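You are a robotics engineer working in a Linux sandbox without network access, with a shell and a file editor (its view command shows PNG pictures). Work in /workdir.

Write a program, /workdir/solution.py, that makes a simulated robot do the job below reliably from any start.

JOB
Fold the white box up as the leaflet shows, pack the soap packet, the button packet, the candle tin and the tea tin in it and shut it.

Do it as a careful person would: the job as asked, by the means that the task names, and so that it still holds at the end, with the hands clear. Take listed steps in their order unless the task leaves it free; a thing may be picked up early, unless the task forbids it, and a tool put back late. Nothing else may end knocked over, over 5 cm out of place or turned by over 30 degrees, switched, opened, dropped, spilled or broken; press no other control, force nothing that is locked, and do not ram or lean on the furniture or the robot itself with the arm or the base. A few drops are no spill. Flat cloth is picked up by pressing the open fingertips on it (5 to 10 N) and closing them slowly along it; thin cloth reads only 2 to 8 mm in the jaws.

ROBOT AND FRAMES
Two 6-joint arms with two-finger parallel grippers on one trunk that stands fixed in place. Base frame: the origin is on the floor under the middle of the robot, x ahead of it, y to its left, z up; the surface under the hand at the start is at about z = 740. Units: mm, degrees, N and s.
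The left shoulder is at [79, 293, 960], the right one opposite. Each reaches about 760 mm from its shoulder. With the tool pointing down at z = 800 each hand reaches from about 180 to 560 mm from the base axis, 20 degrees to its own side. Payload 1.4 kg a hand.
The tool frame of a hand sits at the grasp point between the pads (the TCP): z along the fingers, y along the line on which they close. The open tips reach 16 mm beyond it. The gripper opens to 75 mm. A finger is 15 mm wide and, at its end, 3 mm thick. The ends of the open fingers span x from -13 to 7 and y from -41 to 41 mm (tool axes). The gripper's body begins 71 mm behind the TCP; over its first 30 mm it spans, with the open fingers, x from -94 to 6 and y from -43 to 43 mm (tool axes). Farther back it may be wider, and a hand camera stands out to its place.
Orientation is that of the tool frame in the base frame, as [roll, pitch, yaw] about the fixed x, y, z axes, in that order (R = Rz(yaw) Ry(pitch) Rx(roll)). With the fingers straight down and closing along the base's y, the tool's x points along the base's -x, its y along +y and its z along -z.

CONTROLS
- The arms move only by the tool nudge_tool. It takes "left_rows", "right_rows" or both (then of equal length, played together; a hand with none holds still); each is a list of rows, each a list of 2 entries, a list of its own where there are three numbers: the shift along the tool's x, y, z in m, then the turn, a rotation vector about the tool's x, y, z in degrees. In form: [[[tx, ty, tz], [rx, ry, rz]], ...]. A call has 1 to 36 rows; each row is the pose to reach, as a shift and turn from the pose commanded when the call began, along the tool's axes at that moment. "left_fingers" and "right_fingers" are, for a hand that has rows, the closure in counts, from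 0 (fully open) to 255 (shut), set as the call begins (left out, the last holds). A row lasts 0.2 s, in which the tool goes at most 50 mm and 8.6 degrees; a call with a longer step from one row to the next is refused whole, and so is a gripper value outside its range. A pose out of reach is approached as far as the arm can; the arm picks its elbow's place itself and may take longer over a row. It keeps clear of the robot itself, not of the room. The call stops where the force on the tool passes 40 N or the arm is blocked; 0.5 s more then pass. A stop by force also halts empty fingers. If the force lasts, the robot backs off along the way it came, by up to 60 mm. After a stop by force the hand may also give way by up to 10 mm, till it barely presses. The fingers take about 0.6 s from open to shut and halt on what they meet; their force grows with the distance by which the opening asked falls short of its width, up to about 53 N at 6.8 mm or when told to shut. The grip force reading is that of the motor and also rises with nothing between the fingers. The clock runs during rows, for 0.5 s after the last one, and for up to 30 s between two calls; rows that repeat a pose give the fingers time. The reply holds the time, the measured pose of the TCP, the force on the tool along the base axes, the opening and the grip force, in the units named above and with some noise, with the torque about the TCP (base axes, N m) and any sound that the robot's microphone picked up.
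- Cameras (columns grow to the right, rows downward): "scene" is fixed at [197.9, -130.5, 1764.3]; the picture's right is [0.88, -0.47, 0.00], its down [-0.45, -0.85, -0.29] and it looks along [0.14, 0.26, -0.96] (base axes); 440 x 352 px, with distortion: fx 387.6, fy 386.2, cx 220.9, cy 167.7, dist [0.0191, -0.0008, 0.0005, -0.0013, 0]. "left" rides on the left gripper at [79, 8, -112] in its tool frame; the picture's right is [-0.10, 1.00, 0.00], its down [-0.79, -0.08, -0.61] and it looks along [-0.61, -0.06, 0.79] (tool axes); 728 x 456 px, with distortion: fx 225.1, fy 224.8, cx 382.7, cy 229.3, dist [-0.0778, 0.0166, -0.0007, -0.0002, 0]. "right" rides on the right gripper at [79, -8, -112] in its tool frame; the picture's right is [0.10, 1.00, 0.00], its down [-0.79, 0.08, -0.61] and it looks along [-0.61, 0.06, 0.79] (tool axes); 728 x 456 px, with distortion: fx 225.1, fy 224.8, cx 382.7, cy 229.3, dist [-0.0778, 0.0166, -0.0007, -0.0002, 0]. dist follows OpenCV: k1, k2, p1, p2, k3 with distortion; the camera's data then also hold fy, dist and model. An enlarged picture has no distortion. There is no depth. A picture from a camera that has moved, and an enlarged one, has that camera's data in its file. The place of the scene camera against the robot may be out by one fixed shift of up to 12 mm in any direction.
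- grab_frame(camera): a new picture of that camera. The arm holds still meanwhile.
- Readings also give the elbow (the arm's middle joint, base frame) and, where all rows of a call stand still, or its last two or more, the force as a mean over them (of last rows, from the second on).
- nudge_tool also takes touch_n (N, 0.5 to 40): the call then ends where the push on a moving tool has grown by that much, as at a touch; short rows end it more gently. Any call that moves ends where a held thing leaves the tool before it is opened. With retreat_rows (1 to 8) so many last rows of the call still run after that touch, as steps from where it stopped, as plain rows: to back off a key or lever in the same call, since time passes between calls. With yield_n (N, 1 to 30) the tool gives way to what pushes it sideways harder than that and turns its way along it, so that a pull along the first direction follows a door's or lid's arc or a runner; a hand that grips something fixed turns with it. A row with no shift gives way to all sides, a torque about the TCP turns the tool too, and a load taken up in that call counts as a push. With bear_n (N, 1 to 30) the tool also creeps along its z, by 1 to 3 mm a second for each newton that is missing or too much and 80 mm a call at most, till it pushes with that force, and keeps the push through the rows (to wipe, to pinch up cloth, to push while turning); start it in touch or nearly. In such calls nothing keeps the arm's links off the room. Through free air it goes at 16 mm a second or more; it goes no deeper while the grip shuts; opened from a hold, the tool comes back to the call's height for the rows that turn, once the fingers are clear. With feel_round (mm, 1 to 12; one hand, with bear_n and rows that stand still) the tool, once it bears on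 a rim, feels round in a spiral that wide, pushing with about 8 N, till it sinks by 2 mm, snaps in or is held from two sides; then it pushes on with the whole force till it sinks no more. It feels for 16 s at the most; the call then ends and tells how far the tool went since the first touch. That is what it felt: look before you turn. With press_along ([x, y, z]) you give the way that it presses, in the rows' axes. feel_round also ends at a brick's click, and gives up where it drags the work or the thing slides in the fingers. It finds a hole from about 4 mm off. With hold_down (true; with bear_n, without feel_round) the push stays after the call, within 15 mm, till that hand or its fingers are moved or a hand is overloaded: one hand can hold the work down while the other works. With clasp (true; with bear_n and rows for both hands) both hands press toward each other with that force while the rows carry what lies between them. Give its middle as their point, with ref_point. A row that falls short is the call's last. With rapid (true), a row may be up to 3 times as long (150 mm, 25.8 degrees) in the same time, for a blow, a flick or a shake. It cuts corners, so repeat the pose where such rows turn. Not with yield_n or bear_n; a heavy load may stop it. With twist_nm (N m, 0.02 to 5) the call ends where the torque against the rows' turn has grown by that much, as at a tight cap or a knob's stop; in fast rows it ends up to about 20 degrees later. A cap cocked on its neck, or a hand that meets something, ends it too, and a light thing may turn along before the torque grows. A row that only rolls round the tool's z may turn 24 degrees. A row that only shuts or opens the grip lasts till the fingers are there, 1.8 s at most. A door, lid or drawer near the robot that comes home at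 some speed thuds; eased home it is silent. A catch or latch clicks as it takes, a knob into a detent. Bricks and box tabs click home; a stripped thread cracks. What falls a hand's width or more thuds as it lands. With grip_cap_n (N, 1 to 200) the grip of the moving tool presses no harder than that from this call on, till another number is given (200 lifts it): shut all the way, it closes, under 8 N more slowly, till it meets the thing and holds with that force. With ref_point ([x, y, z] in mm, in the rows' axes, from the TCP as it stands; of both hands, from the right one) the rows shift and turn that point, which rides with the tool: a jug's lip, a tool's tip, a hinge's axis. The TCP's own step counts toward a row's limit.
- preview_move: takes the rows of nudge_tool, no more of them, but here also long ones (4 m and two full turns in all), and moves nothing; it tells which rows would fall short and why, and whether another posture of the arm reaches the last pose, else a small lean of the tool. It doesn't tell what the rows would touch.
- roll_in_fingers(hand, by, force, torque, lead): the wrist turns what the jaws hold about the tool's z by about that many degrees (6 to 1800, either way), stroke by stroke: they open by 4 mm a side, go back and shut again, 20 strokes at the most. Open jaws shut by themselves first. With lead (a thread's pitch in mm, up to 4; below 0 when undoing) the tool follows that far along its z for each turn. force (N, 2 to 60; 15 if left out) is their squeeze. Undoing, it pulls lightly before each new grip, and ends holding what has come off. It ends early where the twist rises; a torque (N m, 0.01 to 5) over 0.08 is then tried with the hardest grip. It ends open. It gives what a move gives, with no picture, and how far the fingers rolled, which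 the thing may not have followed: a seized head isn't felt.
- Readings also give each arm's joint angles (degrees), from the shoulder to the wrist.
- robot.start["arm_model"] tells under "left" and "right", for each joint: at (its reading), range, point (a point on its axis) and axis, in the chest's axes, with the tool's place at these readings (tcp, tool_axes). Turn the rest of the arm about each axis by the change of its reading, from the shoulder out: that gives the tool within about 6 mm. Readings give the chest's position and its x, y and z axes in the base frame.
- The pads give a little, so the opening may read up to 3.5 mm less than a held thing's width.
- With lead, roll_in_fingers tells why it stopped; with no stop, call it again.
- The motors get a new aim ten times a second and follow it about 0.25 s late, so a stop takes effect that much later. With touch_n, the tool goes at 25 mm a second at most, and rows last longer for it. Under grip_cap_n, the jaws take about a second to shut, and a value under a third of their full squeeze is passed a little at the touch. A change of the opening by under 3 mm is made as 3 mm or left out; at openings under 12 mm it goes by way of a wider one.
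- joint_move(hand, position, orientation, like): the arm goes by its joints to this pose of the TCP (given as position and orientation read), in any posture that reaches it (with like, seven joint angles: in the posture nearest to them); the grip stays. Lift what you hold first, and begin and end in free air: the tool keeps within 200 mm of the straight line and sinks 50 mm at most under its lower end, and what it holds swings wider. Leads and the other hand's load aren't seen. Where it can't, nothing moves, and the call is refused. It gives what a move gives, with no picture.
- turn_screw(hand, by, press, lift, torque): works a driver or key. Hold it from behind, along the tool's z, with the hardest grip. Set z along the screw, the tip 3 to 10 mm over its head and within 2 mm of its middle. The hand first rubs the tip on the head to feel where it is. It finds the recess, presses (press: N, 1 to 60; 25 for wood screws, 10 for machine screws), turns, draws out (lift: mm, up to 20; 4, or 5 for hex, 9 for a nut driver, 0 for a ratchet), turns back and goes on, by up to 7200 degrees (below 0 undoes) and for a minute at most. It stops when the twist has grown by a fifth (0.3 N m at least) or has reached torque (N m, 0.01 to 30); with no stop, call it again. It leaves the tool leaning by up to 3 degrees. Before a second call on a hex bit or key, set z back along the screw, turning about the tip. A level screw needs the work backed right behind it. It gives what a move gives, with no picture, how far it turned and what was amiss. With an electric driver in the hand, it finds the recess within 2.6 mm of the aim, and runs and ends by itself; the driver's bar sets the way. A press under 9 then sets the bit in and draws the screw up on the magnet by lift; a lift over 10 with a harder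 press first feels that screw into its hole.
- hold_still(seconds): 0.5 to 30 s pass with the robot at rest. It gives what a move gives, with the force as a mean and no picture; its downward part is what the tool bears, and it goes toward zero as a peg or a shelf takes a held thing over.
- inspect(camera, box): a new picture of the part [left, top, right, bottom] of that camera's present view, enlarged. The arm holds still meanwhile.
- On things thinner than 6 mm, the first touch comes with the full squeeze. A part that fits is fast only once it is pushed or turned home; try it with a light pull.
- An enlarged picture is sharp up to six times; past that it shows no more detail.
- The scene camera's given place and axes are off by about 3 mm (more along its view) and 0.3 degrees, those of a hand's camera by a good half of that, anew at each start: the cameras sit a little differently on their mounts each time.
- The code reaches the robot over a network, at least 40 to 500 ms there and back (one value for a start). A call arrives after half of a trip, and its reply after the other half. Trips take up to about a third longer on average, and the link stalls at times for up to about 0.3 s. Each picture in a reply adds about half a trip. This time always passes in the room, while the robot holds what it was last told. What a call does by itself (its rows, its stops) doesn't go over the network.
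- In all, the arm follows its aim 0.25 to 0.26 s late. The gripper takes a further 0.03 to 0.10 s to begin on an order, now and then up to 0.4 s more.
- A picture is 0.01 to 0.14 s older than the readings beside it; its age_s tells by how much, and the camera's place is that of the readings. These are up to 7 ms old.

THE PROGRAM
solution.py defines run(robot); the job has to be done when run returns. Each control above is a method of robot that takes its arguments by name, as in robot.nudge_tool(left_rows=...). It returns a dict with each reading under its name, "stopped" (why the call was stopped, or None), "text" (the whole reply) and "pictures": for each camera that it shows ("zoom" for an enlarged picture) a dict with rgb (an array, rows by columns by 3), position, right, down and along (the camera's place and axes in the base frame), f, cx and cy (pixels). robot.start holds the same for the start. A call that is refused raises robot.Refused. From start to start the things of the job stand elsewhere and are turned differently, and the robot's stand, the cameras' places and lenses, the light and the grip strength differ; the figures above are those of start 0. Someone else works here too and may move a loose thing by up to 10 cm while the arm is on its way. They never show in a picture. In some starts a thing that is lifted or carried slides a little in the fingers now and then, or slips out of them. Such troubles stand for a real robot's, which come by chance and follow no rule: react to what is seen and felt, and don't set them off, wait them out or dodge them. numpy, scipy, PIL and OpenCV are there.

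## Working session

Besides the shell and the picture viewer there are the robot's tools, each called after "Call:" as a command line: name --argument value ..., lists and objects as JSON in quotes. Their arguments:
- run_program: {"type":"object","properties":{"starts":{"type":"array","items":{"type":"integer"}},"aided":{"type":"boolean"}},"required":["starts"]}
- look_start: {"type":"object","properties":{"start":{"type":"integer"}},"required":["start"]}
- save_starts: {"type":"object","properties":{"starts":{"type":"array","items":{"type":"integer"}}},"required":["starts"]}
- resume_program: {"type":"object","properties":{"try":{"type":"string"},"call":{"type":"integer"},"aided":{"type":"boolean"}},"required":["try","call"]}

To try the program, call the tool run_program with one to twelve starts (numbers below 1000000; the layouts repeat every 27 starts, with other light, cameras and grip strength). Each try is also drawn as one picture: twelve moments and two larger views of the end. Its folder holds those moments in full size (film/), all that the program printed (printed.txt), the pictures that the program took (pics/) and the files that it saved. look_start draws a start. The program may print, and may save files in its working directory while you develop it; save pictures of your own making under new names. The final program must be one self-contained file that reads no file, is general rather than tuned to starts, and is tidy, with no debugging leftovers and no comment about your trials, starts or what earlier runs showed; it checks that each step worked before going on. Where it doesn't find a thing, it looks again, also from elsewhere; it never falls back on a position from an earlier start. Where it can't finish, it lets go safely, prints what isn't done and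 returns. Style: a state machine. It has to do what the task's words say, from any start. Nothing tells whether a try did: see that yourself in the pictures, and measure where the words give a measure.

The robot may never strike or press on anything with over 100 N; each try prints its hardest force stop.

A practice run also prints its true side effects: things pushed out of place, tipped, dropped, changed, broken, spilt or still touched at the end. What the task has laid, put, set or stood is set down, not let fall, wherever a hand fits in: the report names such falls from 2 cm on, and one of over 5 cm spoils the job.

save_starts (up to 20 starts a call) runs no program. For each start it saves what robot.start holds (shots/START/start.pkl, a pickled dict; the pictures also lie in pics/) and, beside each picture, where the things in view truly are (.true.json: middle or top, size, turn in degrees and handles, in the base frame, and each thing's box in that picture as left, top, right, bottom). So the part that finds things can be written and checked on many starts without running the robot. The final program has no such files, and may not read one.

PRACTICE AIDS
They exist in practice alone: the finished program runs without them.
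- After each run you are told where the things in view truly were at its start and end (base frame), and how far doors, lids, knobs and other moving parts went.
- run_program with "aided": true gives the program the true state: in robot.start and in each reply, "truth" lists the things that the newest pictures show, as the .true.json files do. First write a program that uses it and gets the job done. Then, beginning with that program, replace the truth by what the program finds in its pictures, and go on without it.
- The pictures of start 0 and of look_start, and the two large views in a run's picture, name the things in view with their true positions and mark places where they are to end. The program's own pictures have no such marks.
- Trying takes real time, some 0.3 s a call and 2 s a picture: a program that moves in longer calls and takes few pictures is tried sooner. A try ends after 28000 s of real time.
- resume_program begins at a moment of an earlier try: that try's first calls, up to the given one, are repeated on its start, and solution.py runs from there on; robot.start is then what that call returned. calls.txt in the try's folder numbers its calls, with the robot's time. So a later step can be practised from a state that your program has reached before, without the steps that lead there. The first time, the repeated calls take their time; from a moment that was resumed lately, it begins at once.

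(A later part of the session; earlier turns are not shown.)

View /workdir/runs/082_start418/film.png

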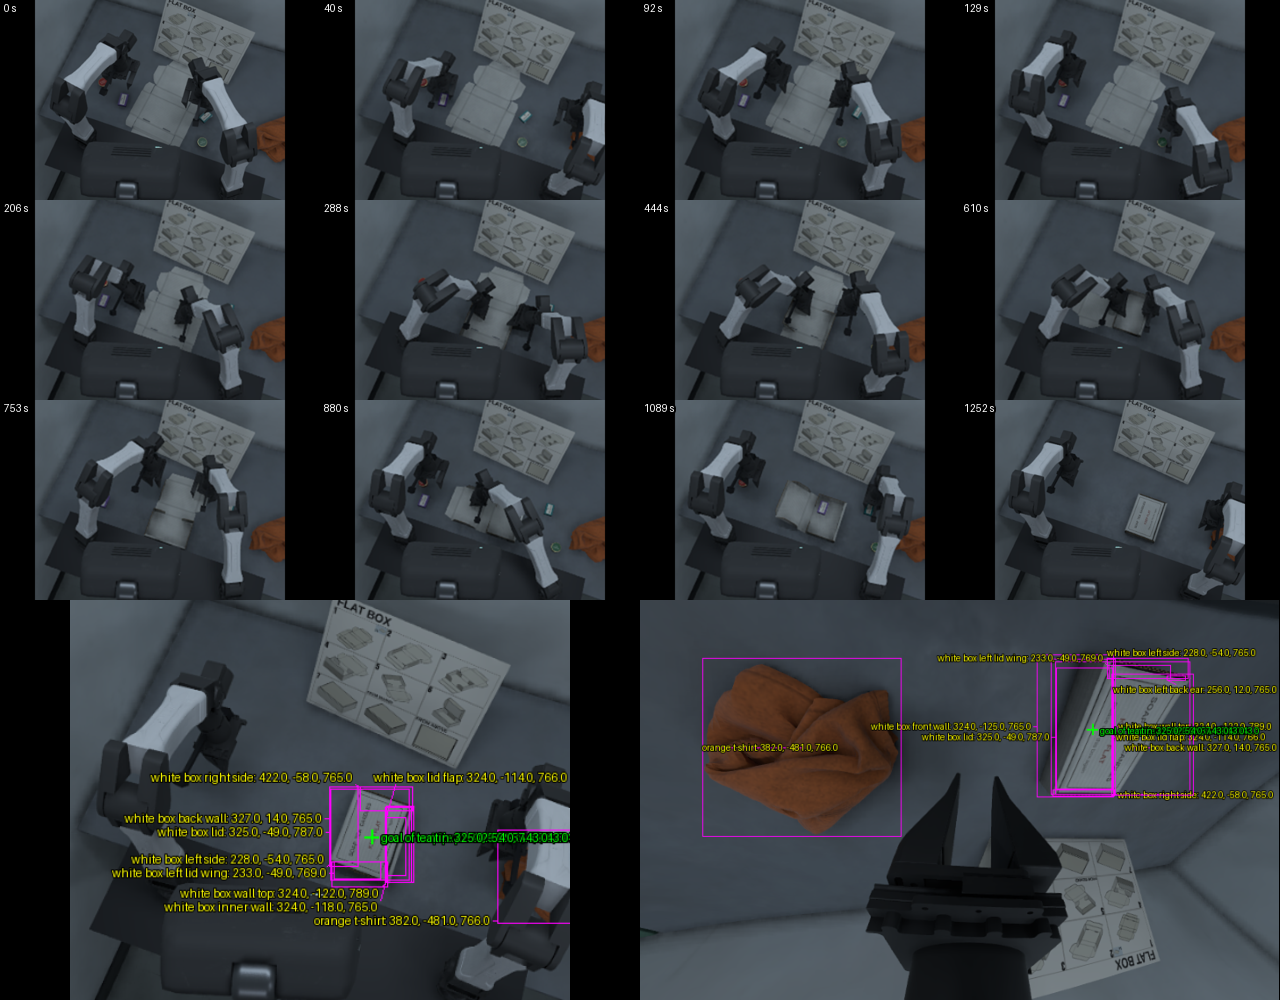

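Call:
run_program --starts '[500,501,502,503,504,505,506,507,508,509,510,511]'

```text
start 500: the program ran to its end; ended at 1088 s after 1155 calls; force stops 0; side effects: none; picture: runs/083_start500/film.png
truly, at the start (base frame, mm): white box middle [404.0, 59.0, 741.0], turned -112.0 degrees; soap packet middle [585.0, 285.0, 749.0], turned -16.0 degrees; white box inside top [406.0, 58.0, 743.0], turned -112.0 degrees; button packet middle [385.0, -161.0, 749.0], turned -69.0 degrees; candle tin middle [394.0, 429.0, 750.0], turned 135.0 degrees; tea tin middle [418.0, -257.0, 750.0], turned -58.0 degrees; white box left front ear middle [362.0, 206.0, 741.0], turned to -0.0 degrees (shut 90.0, open 0.0); white box right side middle [359.0, -53.0, 741.0], turned to 0.0 degrees (shut 90.0, open 0.0); white box right front ear middle [271.0, -17.0, 741.0], turned to -0.0 degrees (shut 90.0, open 0.0); white box front wall middle [319.0, 94.0, 741.0], turned to -0.0 degrees (shut 90.0, open 0.0); white box wall top middle [294.0, 104.0, 741.0], turned to -0.0 degrees (shut 90.0, open 0.0); white box left side middle [450.0, 170.0, 741.0], turned to 0.0 degrees (shut 90.0, open 0.0); white box inner wall middle [269.0, 114.0, 741.0], turned to -0.0 degrees (shut 90.0, open 0.0); white box right back ear middle [444.0, -87.0, 741.0], turned to 0.0 degrees (shut 90.0, open 0.0); white box left back ear middle [535.0, 135.0, 741.0], turned to 0.0 degrees (shut 90.0, open 0.0); white box back wall middle [490.0, 24.0, 741.0], turned to -0.0 degrees (shut 90.0, open 0.0)
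truly, at the end (base frame, mm): white box middle [338.0, -56.0, 741.0], turned -1.0 degrees; white box inside top [338.0, -54.0, 743.0], turned -1.0 degrees; white box wall top middle [338.0, -122.0, 788.0], turned to 91.5 degrees (shut 90.0, open 0.0); white box front wall middle [338.0, -125.0, 765.0], turned to 89.4 degrees (shut 90.0, open 0.0); white box inner wall middle [338.0, -118.0, 765.0], turned to 87.7 degrees (shut 90.0, open 0.0); white box lid flap middle [338.0, -114.0, 769.0], turned to 86.9 degrees (shut 90.0, open 0.0); white box left front ear middle [270.0, -121.0, 765.0], turned to 89.6 degrees (shut 90.0, open 0.0); white box lid middle [338.0, -49.0, 789.0], turned to 92.6 degrees (shut 90.0, open 0.0); white box left lid wing middle [247.0, -51.0, 771.0], turned to 90.8 degrees (shut 90.0, open 0.0); white box left side middle [242.0, -55.0, 765.0], turned to 89.3 degrees (shut 90.0, open 0.0); white box right side middle [435.0, -57.0, 765.0], turned to 89.6 degrees (shut 90.0, open 0.0); white box back wall middle [339.0, 14.0, 765.0], turned to 87.3 degrees (shut 90.0, open 0.0); orange t-shirt middle [531.0, -481.0, 766.0], its own corners (two of the hem, then the upper outer ends) [[551.0, -481.0, 741.0], [495.0, -443.0, 741.0], [460.0, -419.0, 745.0], [622.0, -519.0, 741.0]], the middle of its top edge [482.0, -377.0, 741.0], 24% lying open; white box left back ear middle [269.0, 11.0, 765.0], turned to 89.4 degrees (shut 90.0, open 0.0)
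truly, parts that move: white box left front ear turns from 90 (shut) to 0 (open) degrees: -0 at the start, -0.9 to 145.9 on the way, 89.6 at the end; white box right side turns from 90 (shut) to 0 (open) degrees: 0 at the start, 0 to 135.9 on the way, 89.6 at the end; white box right front ear turns from 90 (shut) to 0 (open) degrees: -0 at the start, -2.9 to 148 on the way, 89.6 at the end; white box front wall turns from 90 (shut) to 0 (open) degrees: -0 at the start, -0 to 95 on the way, 89.4 at the end; white box wall top turns from 90 (shut) to 0 (open) degrees: -0 at the start, -0 to 97.7 on the way, 91.5 at the end; white box left side turns from 90 (shut) to 0 (open) degrees: 0 at the start, 0 to 134.6 on the way, 89.3 at the end; white box inner wall turns from 90 (shut) to 0 (open) degrees: -0 at the start, -0 to 109.4 on the way, 87.7 at the end; white box right back ear turns from 90 (shut) to 0 (open) degrees: 0 at the start, -2.9 to 159.7 on the way, 89.4 at the end
The box is folded, packed and shut.

start 501: the program ran to its end; ended at 1333 s after 1138 calls; force stops 0; side effects: none; picture: runs/083_start501/film.png
truly, at the start (base frame, mm): white box middle [381.0, 0.0, 741.0], turned -88.0 degrees; soap packet middle [276.0, 214.0, 749.0], turned -37.0 degrees; white box inside top [383.0, 0.0, 743.0], turned -88.0 degrees; button packet middle [330.0, -209.0, 749.0], turned 109.0 degrees; candle tin middle [496.0, 213.0, 750.0], turned 119.0 degrees; tea tin middle [511.0, -285.0, 750.0], turned -165.0 degrees; white box right side middle [385.0, -120.0, 741.0], turned to 0.0 degrees (shut 90.0, open 0.0); white box right front ear middle [290.0, -123.0, 741.0], turned to -0.0 degrees (shut 90.0, open 0.0); white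 box right back ear middle [477.0, -117.0, 741.0], turned to 0.0 degrees (shut 90.0, open 0.0); white box left front ear middle [283.0, 117.0, 741.0], turned to -0.0 degrees (shut 90.0, open 0.0); white box wall top middle [262.0, -4.0, 741.0], turned to -0.0 degrees (shut 90.0, open 0.0); white box inner wall middle [235.0, -4.0, 741.0], turned to -0.0 degrees (shut 90.0, open 0.0); white box front wall middle [289.0, -3.0, 741.0], turned to -0.0 degrees (shut 90.0, open 0.0); white box left side middle [378.0, 120.0, 741.0], turned to 0.0 degrees (shut 90.0, open 0.0); white box back wall middle [474.0, 3.0, 741.0], turned to -0.0 degrees (shut 90.0, open 0.0); white box right lid wing middle [568.0, -104.0, 741.0], turned to 0.0 degrees (shut 90.0, open 0.0)
truly, at the end (base frame, mm): white box middle [322.0, -56.0, 741.0], turned 0.0 degrees; white box inside top [322.0, -54.0, 743.0], turned 0.0 degrees; white box wall top middle [321.0, -122.0, 788.0], turned to 90.7 degrees (shut 90.0, open 0.0); white box front wall middle [321.0, -125.0, 765.0], turned to 89.4 degrees (shut 90.0, open 0.0); white box inner wall middle [321.0, -118.0, 765.0], turned to 88.4 degrees (shut 90.0, open 0.0); white box lid flap middle [321.0, -114.0, 769.0], turned to 86.9 degrees (shut 90.0, open 0.0); white box left front ear middle [253.0, -122.0, 765.0], turned to 89.6 degrees (shut 90.0, open 0.0); white box lid middle [322.0, -49.0, 789.0], turned to 92.6 degrees (shut 90.0, open 0.0); white box left lid wing middle [230.0, -51.0, 771.0], turned to 92.2 degrees (shut 90.0, open 0.0); white box right side middle [418.0, -57.0, 765.0], turned to 89.2 degrees (shut 90.0, open 0.0); white box left side middle [225.0, -55.0, 765.0], turned to 89.2 degrees (shut 90.0, open 0.0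); white box back wall middle [322.0, 14.0, 765.0], turned to 87.3 degrees (shut 90.0, open 0.0); white box left back ear middle [252.0, 10.0, 765.0], turned to 89.4 degrees (shut 90.0, open 0.0); orange t-shirt middle [481.0, -581.0, 766.0], its own corners (two of the hem, then the upper outer ends) [[501.0, -581.0, 741.0], [445.0, -543.0, 741.0], [410.0, -519.0, 745.0], [572.0, -619.0, 741.0]], the middle of its top edge [432.0, -477.0, 741.0], 24% lying open
truly, parts that move: white box right side turns from 90 (shut) to 0 (open) degrees: 0 at the start, 0 to 135 on the way, 89.2 at the end; white box right front ear turns from 90 (shut) to 0 (open) degrees: -0 at the start, -1.4 to 143.7 on the way, 89.6 at the end; white box right back ear turns from 90 (shut) to 0 (open) degrees: 0 at the start, -1.4 to 160.4 on the way, 90 at the end; white box left front ear turns from 90 (shut) to 0 (open) degrees: -0 at the start, -1.2 to 145.2 on the way, 89.6 at the end; white box wall top turns from 90 (shut) to 0 (open) degrees: -0 at the start, -0 to 98.8 on the way, 90.7 at the end; white box inner wall turns from 90 (shut) to 0 (open) degrees: -0 at the start, -0 to 109.9 on the way, 88.4 at the end; white box front wall turns from 90 (shut) to 0 (open) degrees: -0 at the start, -0 to 94.2 on the way, 89.4 at the end; white box left side turns from 90 (shut) to 0 (open) degrees: 0 at the start, 0 to 134.8 on the way, 89.2 at the end
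The box is folded, packed and shut.

start 502: the program ran to its end; ended at 1123 s after 1130 calls; force stops 0; side effects: none; picture: runs/083_start502/film.png
truly, at the start (base frame, mm): white box middle [410.0, -14.0, 741.0], turned -90.0 degrees; soap packet middle [286.0, 251.0, 749.0], turned 163.0 degrees; white box inside top [412.0, -14.0, 743.0], turned -90.0 degrees; button packet middle [383.0, -380.0, 749.0], turned -162.0 degrees; candle tin middle [529.0, 279.0, 750.0], turned 177.0 degrees; tea tin middle [344.0, -254.0, 750.0], turned 95.0 degrees; white box left front ear middle [316.0, 106.0, 741.0], turned to -0.0 degrees (shut 90.0, open 0.0); white box right front ear middle [315.0, -134.0, 741.0], turned to -0.0 degrees (shut 90.0, open 0.0); white box right side middle [410.0, -134.0, 741.0], turned to 0.0 degrees (shut 90.0, open 0.0); white box left side middle [411.0, 106.0, 741.0], turned to 0.0 degrees (shut 90.0, open 0.0); white box front wall middle [318.0, -14.0, 741.0], turned to -0.0 degrees (shut 90.0, open 0.0); white box wall top middle [291.0, -14.0, 741.0], turned to -0.0 degrees (shut 90.0, open 0.0); white box right back ear middle [502.0, -134.0, 741.0], turned to 0.0 degrees (shut 90.0, open 0.0); white box inner wall middle [264.0, -14.0, 741.0], turned to -0.0 degrees (shut 90.0, open 0.0); white box left back ear middle [503.0, 106.0, 741.0], turned to 0.0 degrees (shut 90.0, open 0.0); white box back wall middle [503.0, -14.0, 741.0], turned to -0.0 degrees (shut 90.0, open 0.0)
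truly, at the end (base frame, mm): white box inside top [326.0, -59.0, 743.0], turned -2.0 degrees; white box wall top middle [324.0, -127.0, 789.0], turned to 90.6 degrees (shut 90.0, open 0.0); white box front wall middle [324.0, -130.0, 765.0], turned to 89.4 degrees (shut 90.0, open 0.0); white box inner wall middle [324.0, -123.0, 765.0], turned to 88.6 degrees (shut 90.0, open 0.0); white box lid flap middle [324.0, -119.0, 770.0], turned to 86.9 degrees (shut 90.0, open 0.0); white box left front ear middle [256.0, -124.0, 765.0], turned to 89.6 degrees (shut 90.0, open 0.0); white box lid middle [327.0, -54.0, 789.0], turned to 92.6 degrees (shut 90.0, open 0.0); white box right side middle [423.0, -64.0, 765.0], turned to 89.5 degrees (shut 90.0, open 0.0); white box left lid wing middle [236.0, -53.0, 771.0], turned to 93.2 degrees (shut 90.0, open 0.0); white box left side middle [230.0, -57.0, 765.0], turned to 89.2 degrees (shut 90.0, open 0.0); white box back wall middle [329.0, 9.0, 765.0], turned to 87.3 degrees (shut 90.0, open 0.0); white box left back ear middle [258.0, 8.0, 765.0], turned to 89.4 degrees (shut 90.0, open 0.0); orange t-shirt middle [481.0, -581.0, 766.0], its own corners (two of the hem, then the upper outer ends) [[501.0, -581.0, 741.0], [445.0, -543.0, 741.0], [410.0, -519.0, 745.0], [572.0, -619.0, 741.0]], the middle of its top edge [432.0, -477.0, 741.0], 24% lying open
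truly, parts that move: white box left front ear turns from 90 (shut) to 0 (open) degrees: -0 at the start, -2.2 to 143.1 on the way, 89.6 at the end; white box right front ear turns from 90 (shut) to 0 (open) degrees: -0 at the start, -0.5 to 146.7 on the way, 89.6 at the end; white box right side turns from 90 (shut) to 0 (open) degrees: 0 at the start, 0 to 134.4 on the way, 89.5 at the end; white box left side turns from 90 (shut) to 0 (open) degrees: 0 at the start, 0 to 135.4 on the way, 89.2 at the end; white box front wall turns from 90 (shut) to 0 (open) degrees: -0 at the start, -0 to 94.6 on the way, 89.4 at the end; white box wall top turns from 90 (shut) to 0 (open) degrees: -0 at the start, -0 to 97.6 on the way, 90.6 at the end; white box right back ear turns from 90 (shut) to 0 (open) degrees: 0 at the start, -0.5 to 162 on the way, 89.4 at the end; white box inner wall turns from 90 (shut) to 0 (open) degrees: -0 at the start, -0 to 109.9 on the way, 88.6 at the end
The box is folded, packed and shut.

start 503: the program ran to its end; ended at 1104 s after 1195 calls; force stops 0; side effects: none; picture: runs/083_start503/film.png
truly, at the start (base frame, mm): white box middle [439.0, -12.0, 741.0], turned -72.0 degrees; soap packet middle [350.0, 175.0, 749.0], turned 51.0 degrees; white box inside top [440.0, -11.0, 743.0], turned -72.0 degrees; button packet middle [610.0, -249.0, 749.0], turned -32.0 degrees; candle tin middle [487.0, 206.0, 750.0], turned -116.0 degrees; tea tin middle [493.0, -269.0, 750.0], turned -54.0 degrees; orange t-shirt middle [531.0, -531.0, 766.0], its own corners (two of the hem, then the upper outer ends) [[551.0, -531.0, 741.0], [495.0, -493.0, 741.0], [460.0, -469.0, 745.0], [622.0, -569.0, 741.0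]], the middle of its top edge [482.0, -427.0, 741.0], 24% lying open; white box left side middle [401.0, 102.0, 741.0], turned to 0.0 degrees (shut 90.0, open 0.0); white box left front ear middle [311.0, 72.0, 741.0], turned to -0.0 degrees (shut 90.0, open 0.0); white box right front ear middle [386.0, -156.0, 741.0], turned to -0.0 degrees (shut 90.0, open 0.0); white box left back ear middle [489.0, 131.0, 741.0], turned to 0.0 degrees (shut 90.0, open 0.0)
truly, at the end (base frame, mm): white box inside top [335.0, -60.0, 743.0], turned -1.0 degrees; white box wall top middle [334.0, -128.0, 788.0], turned to 90.6 degrees (shut 90.0, open 0.0); white box front wall middle [334.0, -131.0, 765.0], turned to 89.4 degrees (shut 90.0, open 0.0); white box inner wall middle [334.0, -124.0, 765.0], turned to 88.6 degrees (shut 90.0, open 0.0); white box lid flap middle [334.0, -119.0, 770.0], turned to 86.9 degrees (shut 90.0, open 0.0); white box left front ear middle [267.0, -126.0, 765.0], turned to 89.6 degrees (shut 90.0, open 0.0); white box lid middle [335.0, -54.0, 789.0], turned to 92.6 degrees (shut 90.0, open 0.0); white box left lid wing middle [243.0, -56.0, 771.0], turned to 89.3 degrees (shut 90.0, open 0.0); white box left side middle [238.0, -60.0, 765.0], turned to 89.2 degrees (shut 90.0, open 0.0); white box right side middle [432.0, -63.0, 765.0], turned to 89.4 degrees (shut 90.0, open 0.0); white box back wall middle [336.0, 9.0, 765.0], turned to 87.3 degrees (shut 90.0, open 0.0); white box left back ear middle [266.0, 6.0, 765.0], turned to 89.4 degrees (shut 90.0, open 0.0); orange t-shirt middle [531.0, -531.0, 766.0], its own corners (two of the hem, then the upper outer ends) [[551.0, -531.0, 741.0], [495.0, -493.0, 741.0], [460.0, -469.0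, 745.0], [622.0, -569.0, 741.0]], the middle of its top edge [482.0, -427.0, 741.0], 24% lying open
truly, parts that move: white box left side turns from 90 (shut) to 0 (open) degrees: 0 at the start, 0 to 134.7 on the way, 89.2 at the end; white box left front ear turns from 90 (shut) to 0 (open) degrees: -0 at the start, -1 to 147.2 on the way, 89.6 at the end; white box right front ear turns from 90 (shut) to 0 (open) degrees: -0 at the start, -1.6 to 143.6 on the way, 89.6 at the end; white box left back ear turns from 90 (shut) to 0 (open) degrees: 0 at the start, -1 to 159.5 on the way, 89.4 at the end; white box right side turns from 90 (shut) to 0 (open) degrees: 0 at the start, 0 to 135.1 on the way, 89.4 at the end; white box front wall turns from 90 (shut) to 0 (open) degrees: -0 at the start, -0 to 95 on the way, 89.4 at the end; white box wall top turns from 90 (shut) to 0 (open) degrees: -0 at the start, -0 to 98 on the way, 90.6 at the end; white box inner wall turns from 90 (shut) to 0 (open) degrees: -0 at the start, -0 to 108.9 on the way, 88.6 at the end
Trouble while trying to pack the things: the soap packet has moved
The box is folded, packed and shut.

start 504: the program ran to its end; ended at 1052 s after 1126 calls; force stops 0; side effects: none; picture: runs/083_start504/film.png
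truly, at the start (base frame, mm): white box middle [328.0, -56.0, 741.0], turned -87.0 degrees; soap packet middle [395.0, 312.0, 749.0], turned 117.0 degrees; white box inside top [330.0, -56.0, 743.0], turned -87.0 degrees; button packet middle [270.0, -318.0, 749.0], turned 110.0 degrees; candle tin middle [224.0, 164.0, 750.0], turned -71.0 degrees; tea tin middle [352.0, -272.0, 750.0], turned 58.0 degrees; white box right side middle [335.0, -176.0, 741.0], turned to 0.0 degrees (shut 90.0, open 0.0); white box right back ear middle [427.0, -170.0, 741.0], turned to 0.0 degrees (shut 90.0, open 0.0); white box right front ear middle [240.0, -181.0, 741.0], turned to -0.0 degrees (shut 90.0, open 0.0); white box left side middle [321.0, 64.0, 741.0], turned to 0.0 degrees (shut 90.0, open 0.0); white box left front ear middle [227.0, 59.0, 741.0], turned to -0.0 degrees (shut 90.0, open 0.0); white box left back ear middle [413.0, 69.0, 741.0], turned to 0.0 degrees (shut 90.0, open 0.0); white box back wall middle [421.0, -51.0, 741.0], turned to -0.0 degrees (shut 90.0, open 0.0); white box front wall middle [235.0, -61.0, 741.0], turned to -0.0 degrees (shut 90.0, open 0.0); white box right lid wing middle [517.0, -155.0, 741.0], turned to 0.0 degrees (shut 90.0, open 0.0); white box wall top middle [208.0, -62.0, 741.0], turned to -0.0 degrees (shut 90.0, open 0.0)
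truly, at the end (base frame, mm): white box inside top [323.0, -61.0, 743.0], turned -1.0 degrees; white box wall top middle [321.0, -129.0, 788.0], turned to 90.8 degrees (shut 90.0, open 0.0); white box front wall middle [321.0, -132.0, 765.0], turned to 89.4 degrees (shut 90.0, open 0.0); white box inner wall middle [321.0, -125.0, 765.0], turned to 88.3 degrees (shut 90.0, open 0.0); white box lid flap middle [321.0, -120.0, 769.0], turned to 86.7 degrees (shut 90.0, open 0.0); white box left front ear middle [253.0, -127.0, 765.0], turned to 89.6 degrees (shut 90.0, open 0.0); white box lid middle [323.0, -56.0, 788.0], turned to 92.8 degrees (shut 90.0, open 0.0); white box right side middle [419.0, -65.0, 765.0], turned to 89.6 degrees (shut 90.0, open 0.0); white box left lid wing middle [231.0, -56.0, 771.0], turned to 90.2 degrees (shut 90.0, open 0.0); white box left side middle [226.0, -61.0, 765.0], turned to 89.3 degrees (shut 90.0, open 0.0); white box back wall middle [324.0, 7.0, 765.0], turned to 87.3 degrees (shut 90.0, open 0.0); white box left back ear middle [254.0, 5.0, 765.0], turned to 89.4 degrees (shut 90.0, open 0.0); orange t-shirt middle [381.0, -581.0, 766.0], its own corners (two of the hem, then the upper outer ends) [[401.0, -581.0, 741.0], [345.0, -543.0, 741.0], [310.0, -519.0, 745.0], [472.0, -619.0, 741.0]], the middle of its top edge [332.0, -477.0, 741.0], 24% lying open
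truly, parts that move: white box right side turns from 90 (shut) to 0 (open) degrees: 0 at the start, 0 to 134.9 on the way, 89.6 at the end; white box right back ear turns from 90 (shut) to 0 (open) degrees: 0 at the start, -1.3 to 162 on the way, 89.4 at the end; white box right front ear turns from 90 (shut) to 0 (open) degrees: -0 at the start, -1.3 to 134.5 on the way, 89.6 at the end; white box left side turns from 90 (shut) to 0 (open) degrees: 0 at the start, 0 to 134.8 on the way, 89.3 at the end; white box left front ear turns from 90 (shut) to 0 (open) degrees: -0 at the start, -1.2 to 147 on the way, 89.6 at the end; white box left back ear turns from 90 (shut) to 0 (open) degrees: 0 at the start, -1.1 to 159.7 on the way, 89.4 at the end; white box back wall turns from 90 (shut) to 0 (open) degrees: -0 at the start, -0.7 to 90.5 on the way, 87.3 at the end; white box front wall turns from 90 (shut) to 0 (open) degrees: -0 at the start, -0 to 95.1 on the way, 89.4 at the end
The box is folded, packed and shut.

start 505: the program ran to its end; ended at 1076 s after 1135 calls; force stops 0; side effects: none; picture: runs/083_start505/film.png
truly, at the start (base frame, mm): white box middle [395.0, 145.0, 741.0], turned -74.0 degrees; soap packet middle [430.0, 430.0, 749.0], turned 178.0 degrees; white box inside top [397.0, 145.0, 743.0], turned -74.0 degrees; button packet middle [519.0, -52.0, 749.0], turned -47.0 degrees; candle tin middle [307.0, 334.0, 750.0], turned -110.0 degrees; tea tin middle [292.0, -70.0, 750.0], turned -144.0 degrees; white box left front ear middle [271.0, 235.0, 741.0], turned to -0.0 degrees (shut 90.0, open 0.0); white box left side middle [363.0, 260.0, 741.0], turned to 0.0 degrees (shut 90.0, open 0.0);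 white box right front ear middle [336.0, 3.0, 741.0], turned to -0.0 degrees (shut 90.0, open 0.0); white box front wall middle [306.0, 120.0, 741.0], turned to -0.0 degrees (shut 90.0, open 0.0); white box inner wall middle [254.0, 105.0, 741.0], turned to -0.0 degrees (shut 90.0, open 0.0); white box wall top middle [280.0, 112.0, 741.0], turned to -0.0 degrees (shut 90.0, open 0.0); white box left back ear middle [451.0, 285.0, 741.0], turned to 0.0 degrees (shut 90.0, open 0.0); white box right side middle [427.0, 29.0, 741.0], turned to 0.0 degrees (shut 90.0, open 0.0); white box back wall middle [484.0, 169.0, 741.0], turned to -0.0 degrees (shut 90.0, open 0.0); white box left lid wing middle [542.0, 299.0, 741.0], turned to 0.0 degrees (shut 90.0, open 0.0)
truly, at the end (base frame, mm): white box middle [325.0, -55.0, 741.0], turned -1.0 degrees; white box inside top [325.0, -53.0, 743.0], turned -1.0 degrees; white box wall top middle [324.0, -121.0, 788.0], turned to 90.7 degrees (shut 90.0, open 0.0); white box front wall middle [324.0, -124.0, 765.0], turned to 89.4 degrees (shut 90.0, open 0.0); white box inner wall middle [324.0, -117.0, 765.0], turned to 88.5 degrees (shut 90.0, open 0.0); white box lid flap middle [324.0, -113.0, 769.0], turned to 86.9 degrees (shut 90.0, open 0.0); white box left front ear middle [257.0, -120.0, 765.0], turned to 89.6 degrees (shut 90.0, open 0.0); orange t-shirt middle [481.0, -431.0, 766.0], its own corners (two of the hem, then the upper outer ends) [[501.0, -431.0, 741.0], [445.0, -393.0, 741.0], [410.0, -369.0, 745.0], [572.0, -469.0, 741.0]], the middle of its top edge [432.0, -327.0, 741.0], 24% lying open; white box lid middle [325.0, -48.0, 789.0], turned to 92.6 degrees (shut 90.0, open 0.0); white box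 left lid wing middle [234.0, -50.0, 771.0], turned to 92.2 degrees (shut 90.0, open 0.0); white box left side middle [228.0, -54.0, 765.0], turned to 89.2 degrees (shut 90.0, open 0.0); white box right side middle [422.0, -56.0, 765.0], turned to 89.5 degrees (shut 90.0, open 0.0); white box back wall middle [326.0, 15.0, 765.0], turned to 87.3 degrees (shut 90.0, open 0.0); white box left back ear middle [255.0, 12.0, 765.0], turned to 89.4 degrees (shut 90.0, open 0.0)
truly, parts that move: white box left front ear turns from 90 (shut) to 0 (open) degrees: -0 at the start, -1.3 to 144 on the way, 89.6 at the end; white box left side turns from 90 (shut) to 0 (open) degrees: 0 at the start, 0 to 134.9 on the way, 89.2 at the end; white box right front ear turns from 90 (shut) to 0 (open) degrees: -0 at the start, -0.7 to 144.8 on the way, 89.6 at the end; white box front wall turns from 90 (shut) to 0 (open) degrees: -0 at the start, -0 to 96.4 on the way, 89.4 at the end; white box inner wall turns from 90 (shut) to 0 (open) degrees: -0 at the start, -0 to 109 on the way, 88.5 at the end; white box wall top turns from 90 (shut) to 0 (open) degrees: -0 at the start, -0 to 96.9 on the way, 90.7 at the end; white box left back ear turns from 90 (shut) to 0 (open) degrees: 0 at the start, -1.2 to 159.6 on the way, 89.4 at the end; white box right side turns from 90 (shut) to 0 (open) degrees: 0 at the start, 0 to 134.5 on the way, 89.5 at the end
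The box is folded, packed and shut.

start 506: the program ran to its end; ended at 1286 s after 1191 calls; force stops 0; side effects: none; picture: runs/083_start506/film.png
truly, at the start (base frame, mm): white box middle [367.0, -48.0, 741.0], turned -92.0 degrees; soap packet middle [405.0, 237.0, 749.0], turned 151.0 degrees; white box inside top [369.0, -48.0, 743.0], turned -92.0 degrees; button packet middle [279.0, -283.0, 749.0], turned 14.0 degrees; candle tin middle [323.0, 162.0, 750.0], turned -76.0 degrees; tea tin middle [467.0, -270.0, 750.0], turned -94.0 degrees; white box left front ear middle [277.0, 75.0, 741.0], turned to -0.0 degrees (shut 90.0, open 0.0); white box left side middle [372.0, 72.0, 741.0], turned to 0.0 degrees (shut 90.0, open 0.0); white box front wall middle [275.0, -45.0, 741.0], turned to -0.0 degrees (shut 90.0, open 0.0); white box left back ear middle [464.0, 69.0, 741.0], turned to 0.0 degrees (shut 90.0, open 0.0); white box wall top middle [248.0, -44.0, 741.0], turned to -0.0 degrees (shut 90.0, open 0.0); white box inner wall middle [221.0, -43.0, 741.0], turned to -0.0 degrees (shut 90.0, open 0.0); white box right front ear middle [268.0, -165.0, 741.0], turned to -0.0 degrees (shut 90.0, open 0.0); white box back wall middle [460.0, -51.0, 741.0], turned to -0.0 degrees (shut 90.0, open 0.0); white box right side middle [363.0, -168.0, 741.0], turned to 0.0 degrees (shut 90.0, open 0.0); white box left lid wing middle [554.0, 55.0, 741.0], turned to 0.0 degrees (shut 90.0, open 0.0)
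truly, at the end (base frame, mm): white box inside top [324.0, -61.0, 743.0], turned -1.0 degrees; white box wall top middle [323.0, -129.0, 789.0], turned to 90.3 degrees (shut 90.0, open 0.0); white box front wall middle [323.0, -132.0, 765.0], turned to 89.4 degrees (shut 90.0, open 0.0); white box inner wall middle [323.0, -125.0, 765.0], turned to 88.9 degrees (shut 90.0, open 0.0); white box lid flap middle [323.0, -120.0, 769.0], turned to 86.9 degrees (shut 90.0, open 0.0); white box left front ear middle [255.0, -127.0, 765.0], turned to 89.6 degrees (shut 90.0, open 0.0); white box lid middle [324.0, -55.0, 789.0], turned to 92.7 degrees (shut 90.0, open 0.0); white box left lid wing middle [232.0, -57.0, 771.0], turned to 92.1 degrees (shut 90.0, open 0.0); white box right side middle [420.0, -64.0, 765.0], turned to 89.5 degrees (shut 90.0, open 0.0); white box left side middle [227.0, -61.0, 765.0], turned to 89.2 degrees (shut 90.0, open 0.0); white box back wall middle [325.0, 8.0, 765.0], turned to 87.3 degrees (shut 90.0, open 0.0); white box left back ear middle [254.0, 4.0, 765.0], turned to 89.4 degrees (shut 90.0, open 0.0); orange t-shirt middle [432.0, -581.0, 766.0], its own corners (two of the hem, then the upper outer ends) [[451.0, -581.0, 741.0], [395.0, -542.0, 741.0], [360.0, -519.0, 745.0], [522.0, -619.0, 741.0]], the middle of its top edge [382.0, -477.0, 741.0], 24% lying open
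truly, parts that move: white box left front ear turns from 90 (shut) to 0 (open) degrees: -0 at the start, -1.1 to 144.8 on the way, 89.6 at the end; white box left side turns from 90 (shut) to 0 (open) degrees: 0 at the start, 0 to 134.8 on the way, 89.2 at the end; white box front wall turns from 90 (shut) to 0 (open) degrees: -0 at the start, -0 to 99.2 on the way, 89.4 at the end; white box left back ear turns from 90 (shut) to 0 (open) degrees: 0 at the start, -1.1 to 157.4 on the way, 89.4 at the end; white box wall top turns from 90 (shut) to 0 (open) degrees: -0 at the start, -0 to 97.6 on the way, 90.3 at the end; white box inner wall turns from 90 (shut) to 0 (open) degrees: -0 at the start, -0 to 109.3 on the way, 88.9 at the end; white box right front ear turns from 90 (shut) to 0 (open) degrees: -0 at the start, -0 to 148.9 on the way, 89.6 at the end; white box back wall turns from 90 (shut) to 0 (open) degrees: -0 at the start, -0.7 to 90.5 on the way, 87.3 at the end
Trouble while trying to pack the things: the button packet is no longer under the hand
The box is folded, packed and shut.

start 507: the program ran to its end; ended at 1412 s after 1174 calls; force stops 0; side effects: none; picture: runs/083_start507/film.png
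truly, at the start (base frame, mm): white box middle [425.0, 83.0, 741.0], turned -96.0 degrees; soap packet middle [514.0, 372.0, 749.0], turned 163.0 degrees; white box inside top [426.0, 83.0, 743.0], turned -96.0 degrees; button packet middle [319.0, -167.0, 749.0], turned 169.0 degrees; candle tin middle [324.0, 272.0, 750.0], turned -165.0 degrees; tea tin middle [491.0, -163.0, 750.0], turned -113.0 degrees; white box right front ear middle [317.0, -26.0, 741.0], turned to -0.0 degrees (shut 90.0, open 0.0); white box inner wall middle [279.0, 99.0, 741.0], turned to -0.0 degrees (shut 90.0, open 0.0); white box wall top middle [306.0, 96.0, 741.0], turned to -0.0 degrees (shut 90.0, open 0.0); white box left front ear middle [343.0, 213.0, 741.0], turned to -0.0 degrees (shut 90.0, open 0.0); white box front wall middle [332.0, 93.0, 741.0], turned to -0.0 degrees (shut 90.0, open 0.0); white box right side middle [412.0, -36.0, 741.0], turned to 0.0 degrees (shut 90.0, open 0.0); white box left side middle [437.0, 203.0, 741.0], turned to 0.0 degrees (shut 90.0, open 0.0); white box right back ear middle [503.0, -46.0, 741.0], turned to 0.0 degrees (shut 90.0, open 0.0); white box left back ear middle [529.0, 192.0, 741.0], turned to 0.0 degrees (shut 90.0, open 0.0); white box back wall middle [517.0, 73.0, 741.0], turned to -0.0 degrees (shut 90.0, open 0.0)
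truly, at the end (base frame, mm): white box middle [317.0, -67.0, 741.0], turned -2.0 degrees; white box inside top [317.0, -65.0, 743.0], turned -2.0 degrees; white box wall top middle [315.0, -133.0, 788.0], turned to 91.2 degrees (shut 90.0, open 0.0); white box front wall middle [315.0, -136.0, 765.0], turned to 89.4 degrees (shut 90.0, open 0.0); white box inner wall middle [315.0, -129.0, 765.0], turned to 87.9 degrees (shut 90.0, open 0.0); white box lid flap middle [315.0, -125.0, 768.0], turned to 86.2 degrees (shut 90.0, open 0.0); white box left front ear middle [247.0, -131.0, 765.0], turned to 89.6 degrees (shut 90.0, open 0.0); orange t-shirt middle [482.0, -431.0, 766.0], its own corners (two of the hem, then the upper outer ends) [[501.0, -431.0, 741.0], [445.0, -392.0, 741.0], [410.0, -369.0, 745.0], [572.0, -469.0, 741.0]], the middle of its top edge [432.0, -327.0, 741.0], 24% lying open; white box lid middle [317.0, -60.0, 788.0], turned to 93.3 degrees (shut 90.0, open 0.0); white box right side middle [414.0, -70.0, 765.0], turned to 89.6 degrees (shut 90.0, open 0.0); white box left lid wing middle [226.0, -60.0, 770.0], turned to 92.9 degrees (shut 90.0, open 0.0); white box left side middle [220.0, -64.0, 765.0], turned to 89.3 degrees (shut 90.0, open 0.0); white box back wall middle [319.0, 3.0, 765.0], turned to 87.4 degrees (shut 90.0, open 0.0); white box left back ear middle [249.0, 1.0, 765.0], turned to 89.4 degrees (shut 90.0, open 0.0)
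truly, parts that move: white box right front ear turns from 90 (shut) to 0 (open) degrees: -0 at the start, -2.4 to 149.3 on the way, 89.6 at the end; white box inner wall turns from 90 (shut) to 0 (open) degrees: -0 at the start, -0 to 108.2 on the way, 87.9 at the end; white box wall top turns from 90 (shut) to 0 (open) degrees: -0 at the start, -0 to 97.1 on the way, 91.2 at the end; white box left front ear turns from 90 (shut) to 0 (open) degrees: -0 at the start, -0 to 142.3 on the way, 89.6 at the end; white box front wall turns from 90 (shut) to 0 (open) degrees: -0 at the start, -0 to 99.2 on the way, 89.4 at the end; white box right side turns from 90 (shut) to 0 (open) degrees: 0 at the start, 0 to 135.6 on the way, 89.6 at the end; white box left side turns from 90 (shut) to 0 (open) degrees: 0 at the start, 0 to 133.9 on the way, 89.3 at the end; white box right back ear turns from 90 (shut) to 0 (open) degrees: 0 at the start, -2.3 to 161.6 on the way, 89.4 at the end
The box is folded, packed and shut.

start 508: the program ran to its end; ended at 1418 s after 1194 calls; force stops 0; side effects: none; picture: runs/083_start508/film.png
truly, at the start (base frame, mm): white box middle [294.0, -42.0, 741.0], turned -70.0 degrees; soap packet middle [391.0, 289.0, 749.0], turned -54.0 degrees; white box inside top [295.0, -42.0, 743.0], turned -70.0 degrees; button packet middle [218.0, -352.0, 749.0], turned -41.0 degrees; candle tin middle [346.0, 207.0, 750.0], turned -20.0 degrees; tea tin middle [397.0, -235.0, 750.0], turned -39.0 degrees; white box left back ear middle [340.0, 102.0, 741.0], turned to 0.0 degrees (shut 90.0, open 0.0); white box right side middle [335.0, -155.0, 741.0], turned to 0.0 degrees (shut 90.0, open 0.0); white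 box left side middle [253.0, 71.0, 741.0], turned to 0.0 degrees (shut 90.0, open 0.0); white box right front ear middle [246.0, -187.0, 741.0], turned to -0.0 degrees (shut 90.0, open 0.0); white box left lid wing middle [429.0, 124.0, 741.0], turned to 0.0 degrees (shut 90.0, open 0.0); white box right back ear middle [422.0, -123.0, 741.0], turned to 0.0 degrees (shut 90.0, open 0.0); white box back wall middle [381.0, -10.0, 741.0], turned to -0.0 degrees (shut 90.0, open 0.0); white box lid middle [463.0, 20.0, 741.0], turned to -0.0 degrees (shut 90.0, open 0.0); white box left front ear middle [164.0, 38.0, 741.0], turned to -0.0 degrees (shut 90.0, open 0.0); white box front wall middle [207.0, -74.0, 741.0], turned to -0.0 degrees (shut 90.0, open 0.0)
truly, at the end (base frame, mm): white box inside top [325.0, -63.0, 743.0], turned -2.0 degrees; white box wall top middle [322.0, -131.0, 788.0], turned to 90.9 degrees (shut 90.0, open 0.0); white box front wall middle [322.0, -134.0, 765.0], turned to 89.4 degrees (shut 90.0, open 0.0); white box inner wall middle [322.0, -127.0, 765.0], turned to 88.2 degrees (shut 90.0, open 0.0); white box lid flap middle [322.0, -123.0, 769.0], turned to 86.7 degrees (shut 90.0, open 0.0); white box left front ear middle [255.0, -128.0, 765.0], turned to 89.6 degrees (shut 90.0, open 0.0); white box lid middle [325.0, -58.0, 788.0], turned to 92.8 degrees (shut 90.0, open 0.0); white box right side middle [421.0, -68.0, 765.0], turned to 89.6 degrees (shut 90.0, open 0.0); white box left lid wing middle [234.0, -57.0, 771.0], turned to 92.9 degrees (shut 90.0, open 0.0); white box left side middle [228.0, -61.0, 765.0], turned to 89.3 degrees (shut 90.0, open 0.0); white box back wall middle [327.0, 5.0, 765.0], turned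 to 87.3 degrees (shut 90.0, open 0.0); white box left back ear middle [257.0, 4.0, 765.0], turned to 89.4 degrees (shut 90.0, open 0.0); orange t-shirt middle [381.0, -581.0, 766.0], its own corners (two of the hem, then the upper outer ends) [[401.0, -581.0, 741.0], [345.0, -543.0, 741.0], [310.0, -519.0, 745.0], [472.0, -619.0, 741.0]], the middle of its top edge [332.0, -477.0, 741.0], 24% lying open
truly, parts that move: white box left back ear turns from 90 (shut) to 0 (open) degrees: 0 at the start, -1.7 to 159.7 on the way, 89.4 at the end; white box right side turns from 90 (shut) to 0 (open) degrees: 0 at the start, 0 to 134.8 on the way, 89.6 at the end; white box left side turns from 90 (shut) to 0 (open) degrees: 0 at the start, 0 to 135.1 on the way, 89.3 at the end; white box right front ear turns from 90 (shut) to 0 (open) degrees: -0 at the start, -1.1 to 145.3 on the way, 89.6 at the end; white box left lid wing turns from 90 (shut) to 0 (open) degrees: 0 at the start, 0 to 158 on the way, 92.9 at the end; white box right back ear turns from 90 (shut) to 0 (open) degrees: 0 at the start, -1.1 to 160.9 on the way, 89.4 at the end; white box back wall turns from 90 (shut) to 0 (open) degrees: -0 at the start, -0.7 to 90.6 on the way, 87.3 at the end; white box lid turns from 90 (shut) to 0 (open) degrees: -0 at the start, -1 to 92.8 on the way, 92.8 at the end
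The box is folded, packed and shut.

start 509: the program ran to its end; ended at 1421 s after 1168 calls; force stops 0; side effects: none; picture: runs/083_start509/film.png
truly, at the start (base frame, mm): white box middle [431.0, -16.0, 741.0], turned -70.0 degrees; soap packet middle [328.0, 165.0, 749.0], turned 167.0 degrees; white box inside top [433.0, -16.0, 743.0], turned -70.0 degrees; button packet middle [389.0, -288.0, 749.0], turned 86.0 degrees; candle tin middle [412.0, 185.0, 750.0], turned -94.0 degrees; tea tin middle [581.0, -221.0, 750.0], turned -29.0 degrees; white box left front ear middle [301.0, 65.0, 741.0], turned to -0.0 degrees (shut 90.0, open 0.0); white box left side middle [391.0, 97.0, 741.0], turned to 0.0 degrees (shut 90.0, open 0.0); white box wall top middle [318.0, -56.0, 741.0], turned to -0.0 degrees (shut 90.0, open 0.0); white box inner wall middle [293.0, -65.0, 741.0], turned to -0.0 degrees (shut 90.0, open 0.0); white box front wall middle [344.0, -47.0, 741.0], turned to -0.0 degrees (shut 90.0, open 0.0); white box left back ear middle [478.0, 128.0, 741.0], turned to 0.0 degrees (shut 90.0, open 0.0); orange t-shirt middle [531.0, -581.0, 766.0], its own corners (two of the hem, then the upper outer ends) [[551.0, -581.0, 741.0], [495.0, -543.0, 741.0], [460.0, -519.0, 745.0], [622.0, -619.0, 741.0]], the middle of its top edge [482.0, -477.0, 741.0], 24% lying open; white box back wall middle [519.0, 15.0, 741.0], turned to -0.0 degrees (shut 90.0, open 0.0); white box right front ear middle [382.0, -161.0, 741.0], turned to -0.0 degrees (shut 90.0, open 0.0); white box right side middle [471.0, -129.0, 741.0], turned to 0.0 degrees (shut 90.0, open 0.0)
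truly, at the end (base frame, mm): white box middle [333.0, -62.0, 741.0], turned 0.0 degrees; white box inside top [333.0, -60.0, 743.0], turned 0.0 degrees; white box wall top middle [332.0, -128.0, 788.0], turned to 91.0 degrees (shut 90.0, open 0.0); white box front wall middle [332.0, -131.0, 765.0], turned to 89.4 degrees (shut 90.0, open 0.0); white box inner wall middle [332.0, -124.0, 765.0], turned to 88.2 degrees (shut 90.0, open 0.0); white box lid flap middle [332.0, -120.0, 769.0], turned to 86.9 degrees (shut 90.0, open 0.0); white box left front ear middle [265.0, -128.0, 765.0], turned to 89.6 degrees (shut 90.0, open 0.0); white box lid middle [333.0, -55.0, 789.0], turned to 92.6 degrees (shut 90.0, open 0.0); white box left lid wing middle [242.0, -57.0, 771.0], turned to 94.4 degrees (shut 90.0, open 0.0); white box left side middle [236.0, -61.0, 765.0], turned to 89.3 degrees (shut 90.0, open 0.0); white box right side middle [429.0, -62.0, 765.0], turned to 89.5 degrees (shut 90.0, open 0.0); white box back wall middle [333.0, 8.0, 765.0], turned to 87.3 degrees (shut 90.0, open 0.0); white box left back ear middle [263.0, 4.0, 765.0], turned to 89.4 degrees (shut 90.0, open 0.0); orange t-shirt middle [531.0, -581.0, 766.0], its own corners (two of the hem, then the upper outer ends) [[551.0, -581.0, 741.0], [495.0, -543.0, 741.0], [460.0, -519.0, 745.0], [622.0, -619.0, 741.0]], the middle of its top edge [482.0, -477.0, 741.0], 24% lying open
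truly, parts that move: white box left front ear turns from 90 (shut) to 0 (open) degrees: -0 at the start, -1.9 to 144.3 on the way, 89.6 at the end; white box left side turns from 90 (shut) to 0 (open) degrees: 0 at the start, 0 to 135.3 on the way, 89.3 at the end; white box wall top turns from 90 (shut) to 0 (open) degrees: -0 at the start, -0 to 97.6 on the way, 91 at the end; white box inner wall turns from 90 (shut) to 0 (open) degrees: -0 at the start, -0 to 107.3 on the way, 88.2 at the end; white box front wall turns from 90 (shut) to 0 (open) degrees: -0 at the start, -0 to 96.8 on the way, 89.4 at the end; white box left back ear turns from 90 (shut) to 0 (open) degrees: 0 at the start, -1.9 to 160.4 on the way, 89.4 at the end; white box back wall turns from 90 (shut) to 0 (open) degrees: -0 at the start, -0.7 to 90.6 on the way, 87.3 at the end; white box right front ear turns from 90 (shut) to 0 (open) degrees: -0 at the start, -1.1 to 146.3 on the way, 89.6 at the end
The box is folded, packed and shut.

start 510: the program ran to its end; ended at 1346 s after 1197 calls; force stops 0; side effects: none; picture: runs/083_start510/film.png
truly, at the start (base frame, mm): white box middle [405.0, 40.0, 741.0], turned -88.0 degrees; soap packet middle [386.0, 276.0, 749.0], turned -165.0 degrees; white box inside top [407.0, 40.0, 743.0], turned -88.0 degrees; button packet middle [433.0, -152.0, 749.0], turned -4.0 degrees; candle tin middle [621.0, 322.0, 750.0], turned -149.0 degrees; tea tin middle [300.0, -233.0, 750.0], turned 158.0 degrees; white box left front ear middle [306.0, 157.0, 741.0], turned to -0.0 degrees (shut 90.0, open 0.0); white box right front ear middle [314.0, -83.0, 741.0], turned to -0.0 degrees (shut 90.0, open 0.0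); white box left side middle [401.0, 160.0, 741.0], turned to 0.0 degrees (shut 90.0, open 0.0); white box wall top middle [285.0, 36.0, 741.0], turned to -0.0 degrees (shut 90.0, open 0.0); white box front wall middle [312.0, 37.0, 741.0], turned to -0.0 degrees (shut 90.0, open 0.0); white box inner wall middle [259.0, 35.0, 741.0], turned to -0.0 degrees (shut 90.0, open 0.0); white box right side middle [409.0, -80.0, 741.0], turned to 0.0 degrees (shut 90.0, open 0.0); white box left back ear middle [493.0, 163.0, 741.0], turned to 0.0 degrees (shut 90.0, open 0.0); white box back wall middle [498.0, 43.0, 741.0], turned to -0.0 degrees (shut 90.0, open 0.0); white box right back ear middle [501.0, -77.0, 741.0], turned to 0.0 degrees (shut 90.0, open 0.0)
truly, at the end (base frame, mm): white box inside top [314.0, -59.0, 743.0], turned -1.0 degrees; white box wall top middle [313.0, -126.0, 789.0], turned to 90.4 degrees (shut 90.0, open 0.0); white box front wall middle [313.0, -130.0, 765.0], turned to 89.4 degrees (shut 90.0, open 0.0); white box inner wall middle [313.0, -123.0, 765.0], turned to 88.7 degrees (shut 90.0, open 0.0); white box lid flap middle [313.0, -118.0, 769.0], turned to 86.9 degrees (shut 90.0, open 0.0); white box left front ear middle [245.0, -126.0, 765.0], turned to 89.6 degrees (shut 90.0, open 0.0); white box lid middle [314.0, -53.0, 789.0], turned to 92.6 degrees (shut 90.0, open 0.0); white box left lid wing middle [223.0, -55.0, 771.0], turned to 92.9 degrees (shut 90.0, open 0.0); white box right side middle [410.0, -61.0, 765.0], turned to 89.5 degrees (shut 90.0, open 0.0); white box left side middle [217.0, -59.0, 765.0], turned to 89.2 degrees (shut 90.0, open 0.0); orange t-shirt middle [482.0, -481.0, 766.0], its own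 corners (two of the hem, then the upper outer ends) [[501.0, -481.0, 741.0], [445.0, -442.0, 741.0], [410.0, -419.0, 745.0], [572.0, -519.0, 741.0]], the middle of its top edge [432.0, -377.0, 741.0], 24% lying open; white box back wall middle [314.0, 10.0, 765.0], turned to 87.3 degrees (shut 90.0, open 0.0); white box left back ear middle [244.0, 6.0, 765.0], turned to 89.4 degrees (shut 90.0, open 0.0)
truly, parts that move: white box left front ear turns from 90 (shut) to 0 (open) degrees: -0 at the start, -2.9 to 143.9 on the way, 89.6 at the end; white box right front ear turns from 90 (shut) to 0 (open) degrees: -0 at the start, -1.3 to 145.9 on the way, 89.6 at the end; white box left side turns from 90 (shut) to 0 (open) degrees: 0 at the start, 0 to 135.9 on the way, 89.2 at the end; white box wall top turns from 90 (shut) to 0 (open) degrees: -0 at the start, -0 to 97.5 on the way, 90.4 at the end; white box front wall turns from 90 (shut) to 0 (open) degrees: -0 at the start, -0 to 94.1 on the way, 89.4 at the end; white box inner wall turns from 90 (shut) to 0 (open) degrees: -0 at the start, -0 to 110.2 on the way, 88.7 at the end; white box right side turns from 90 (shut) to 0 (open) degrees: 0 at the start, 0 to 134.9 on the way, 89.5 at the end; white box left back ear turns from 90 (shut) to 0 (open) degrees: 0 at the start, -2.9 to 157.7 on the way, 89.4 at the end
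The box is folded, packed and shut.

start 511: the program ran to its end; ended at 1167 s after 1116 calls; force stops 0; side effects: none; picture: runs/083_start511/film.png
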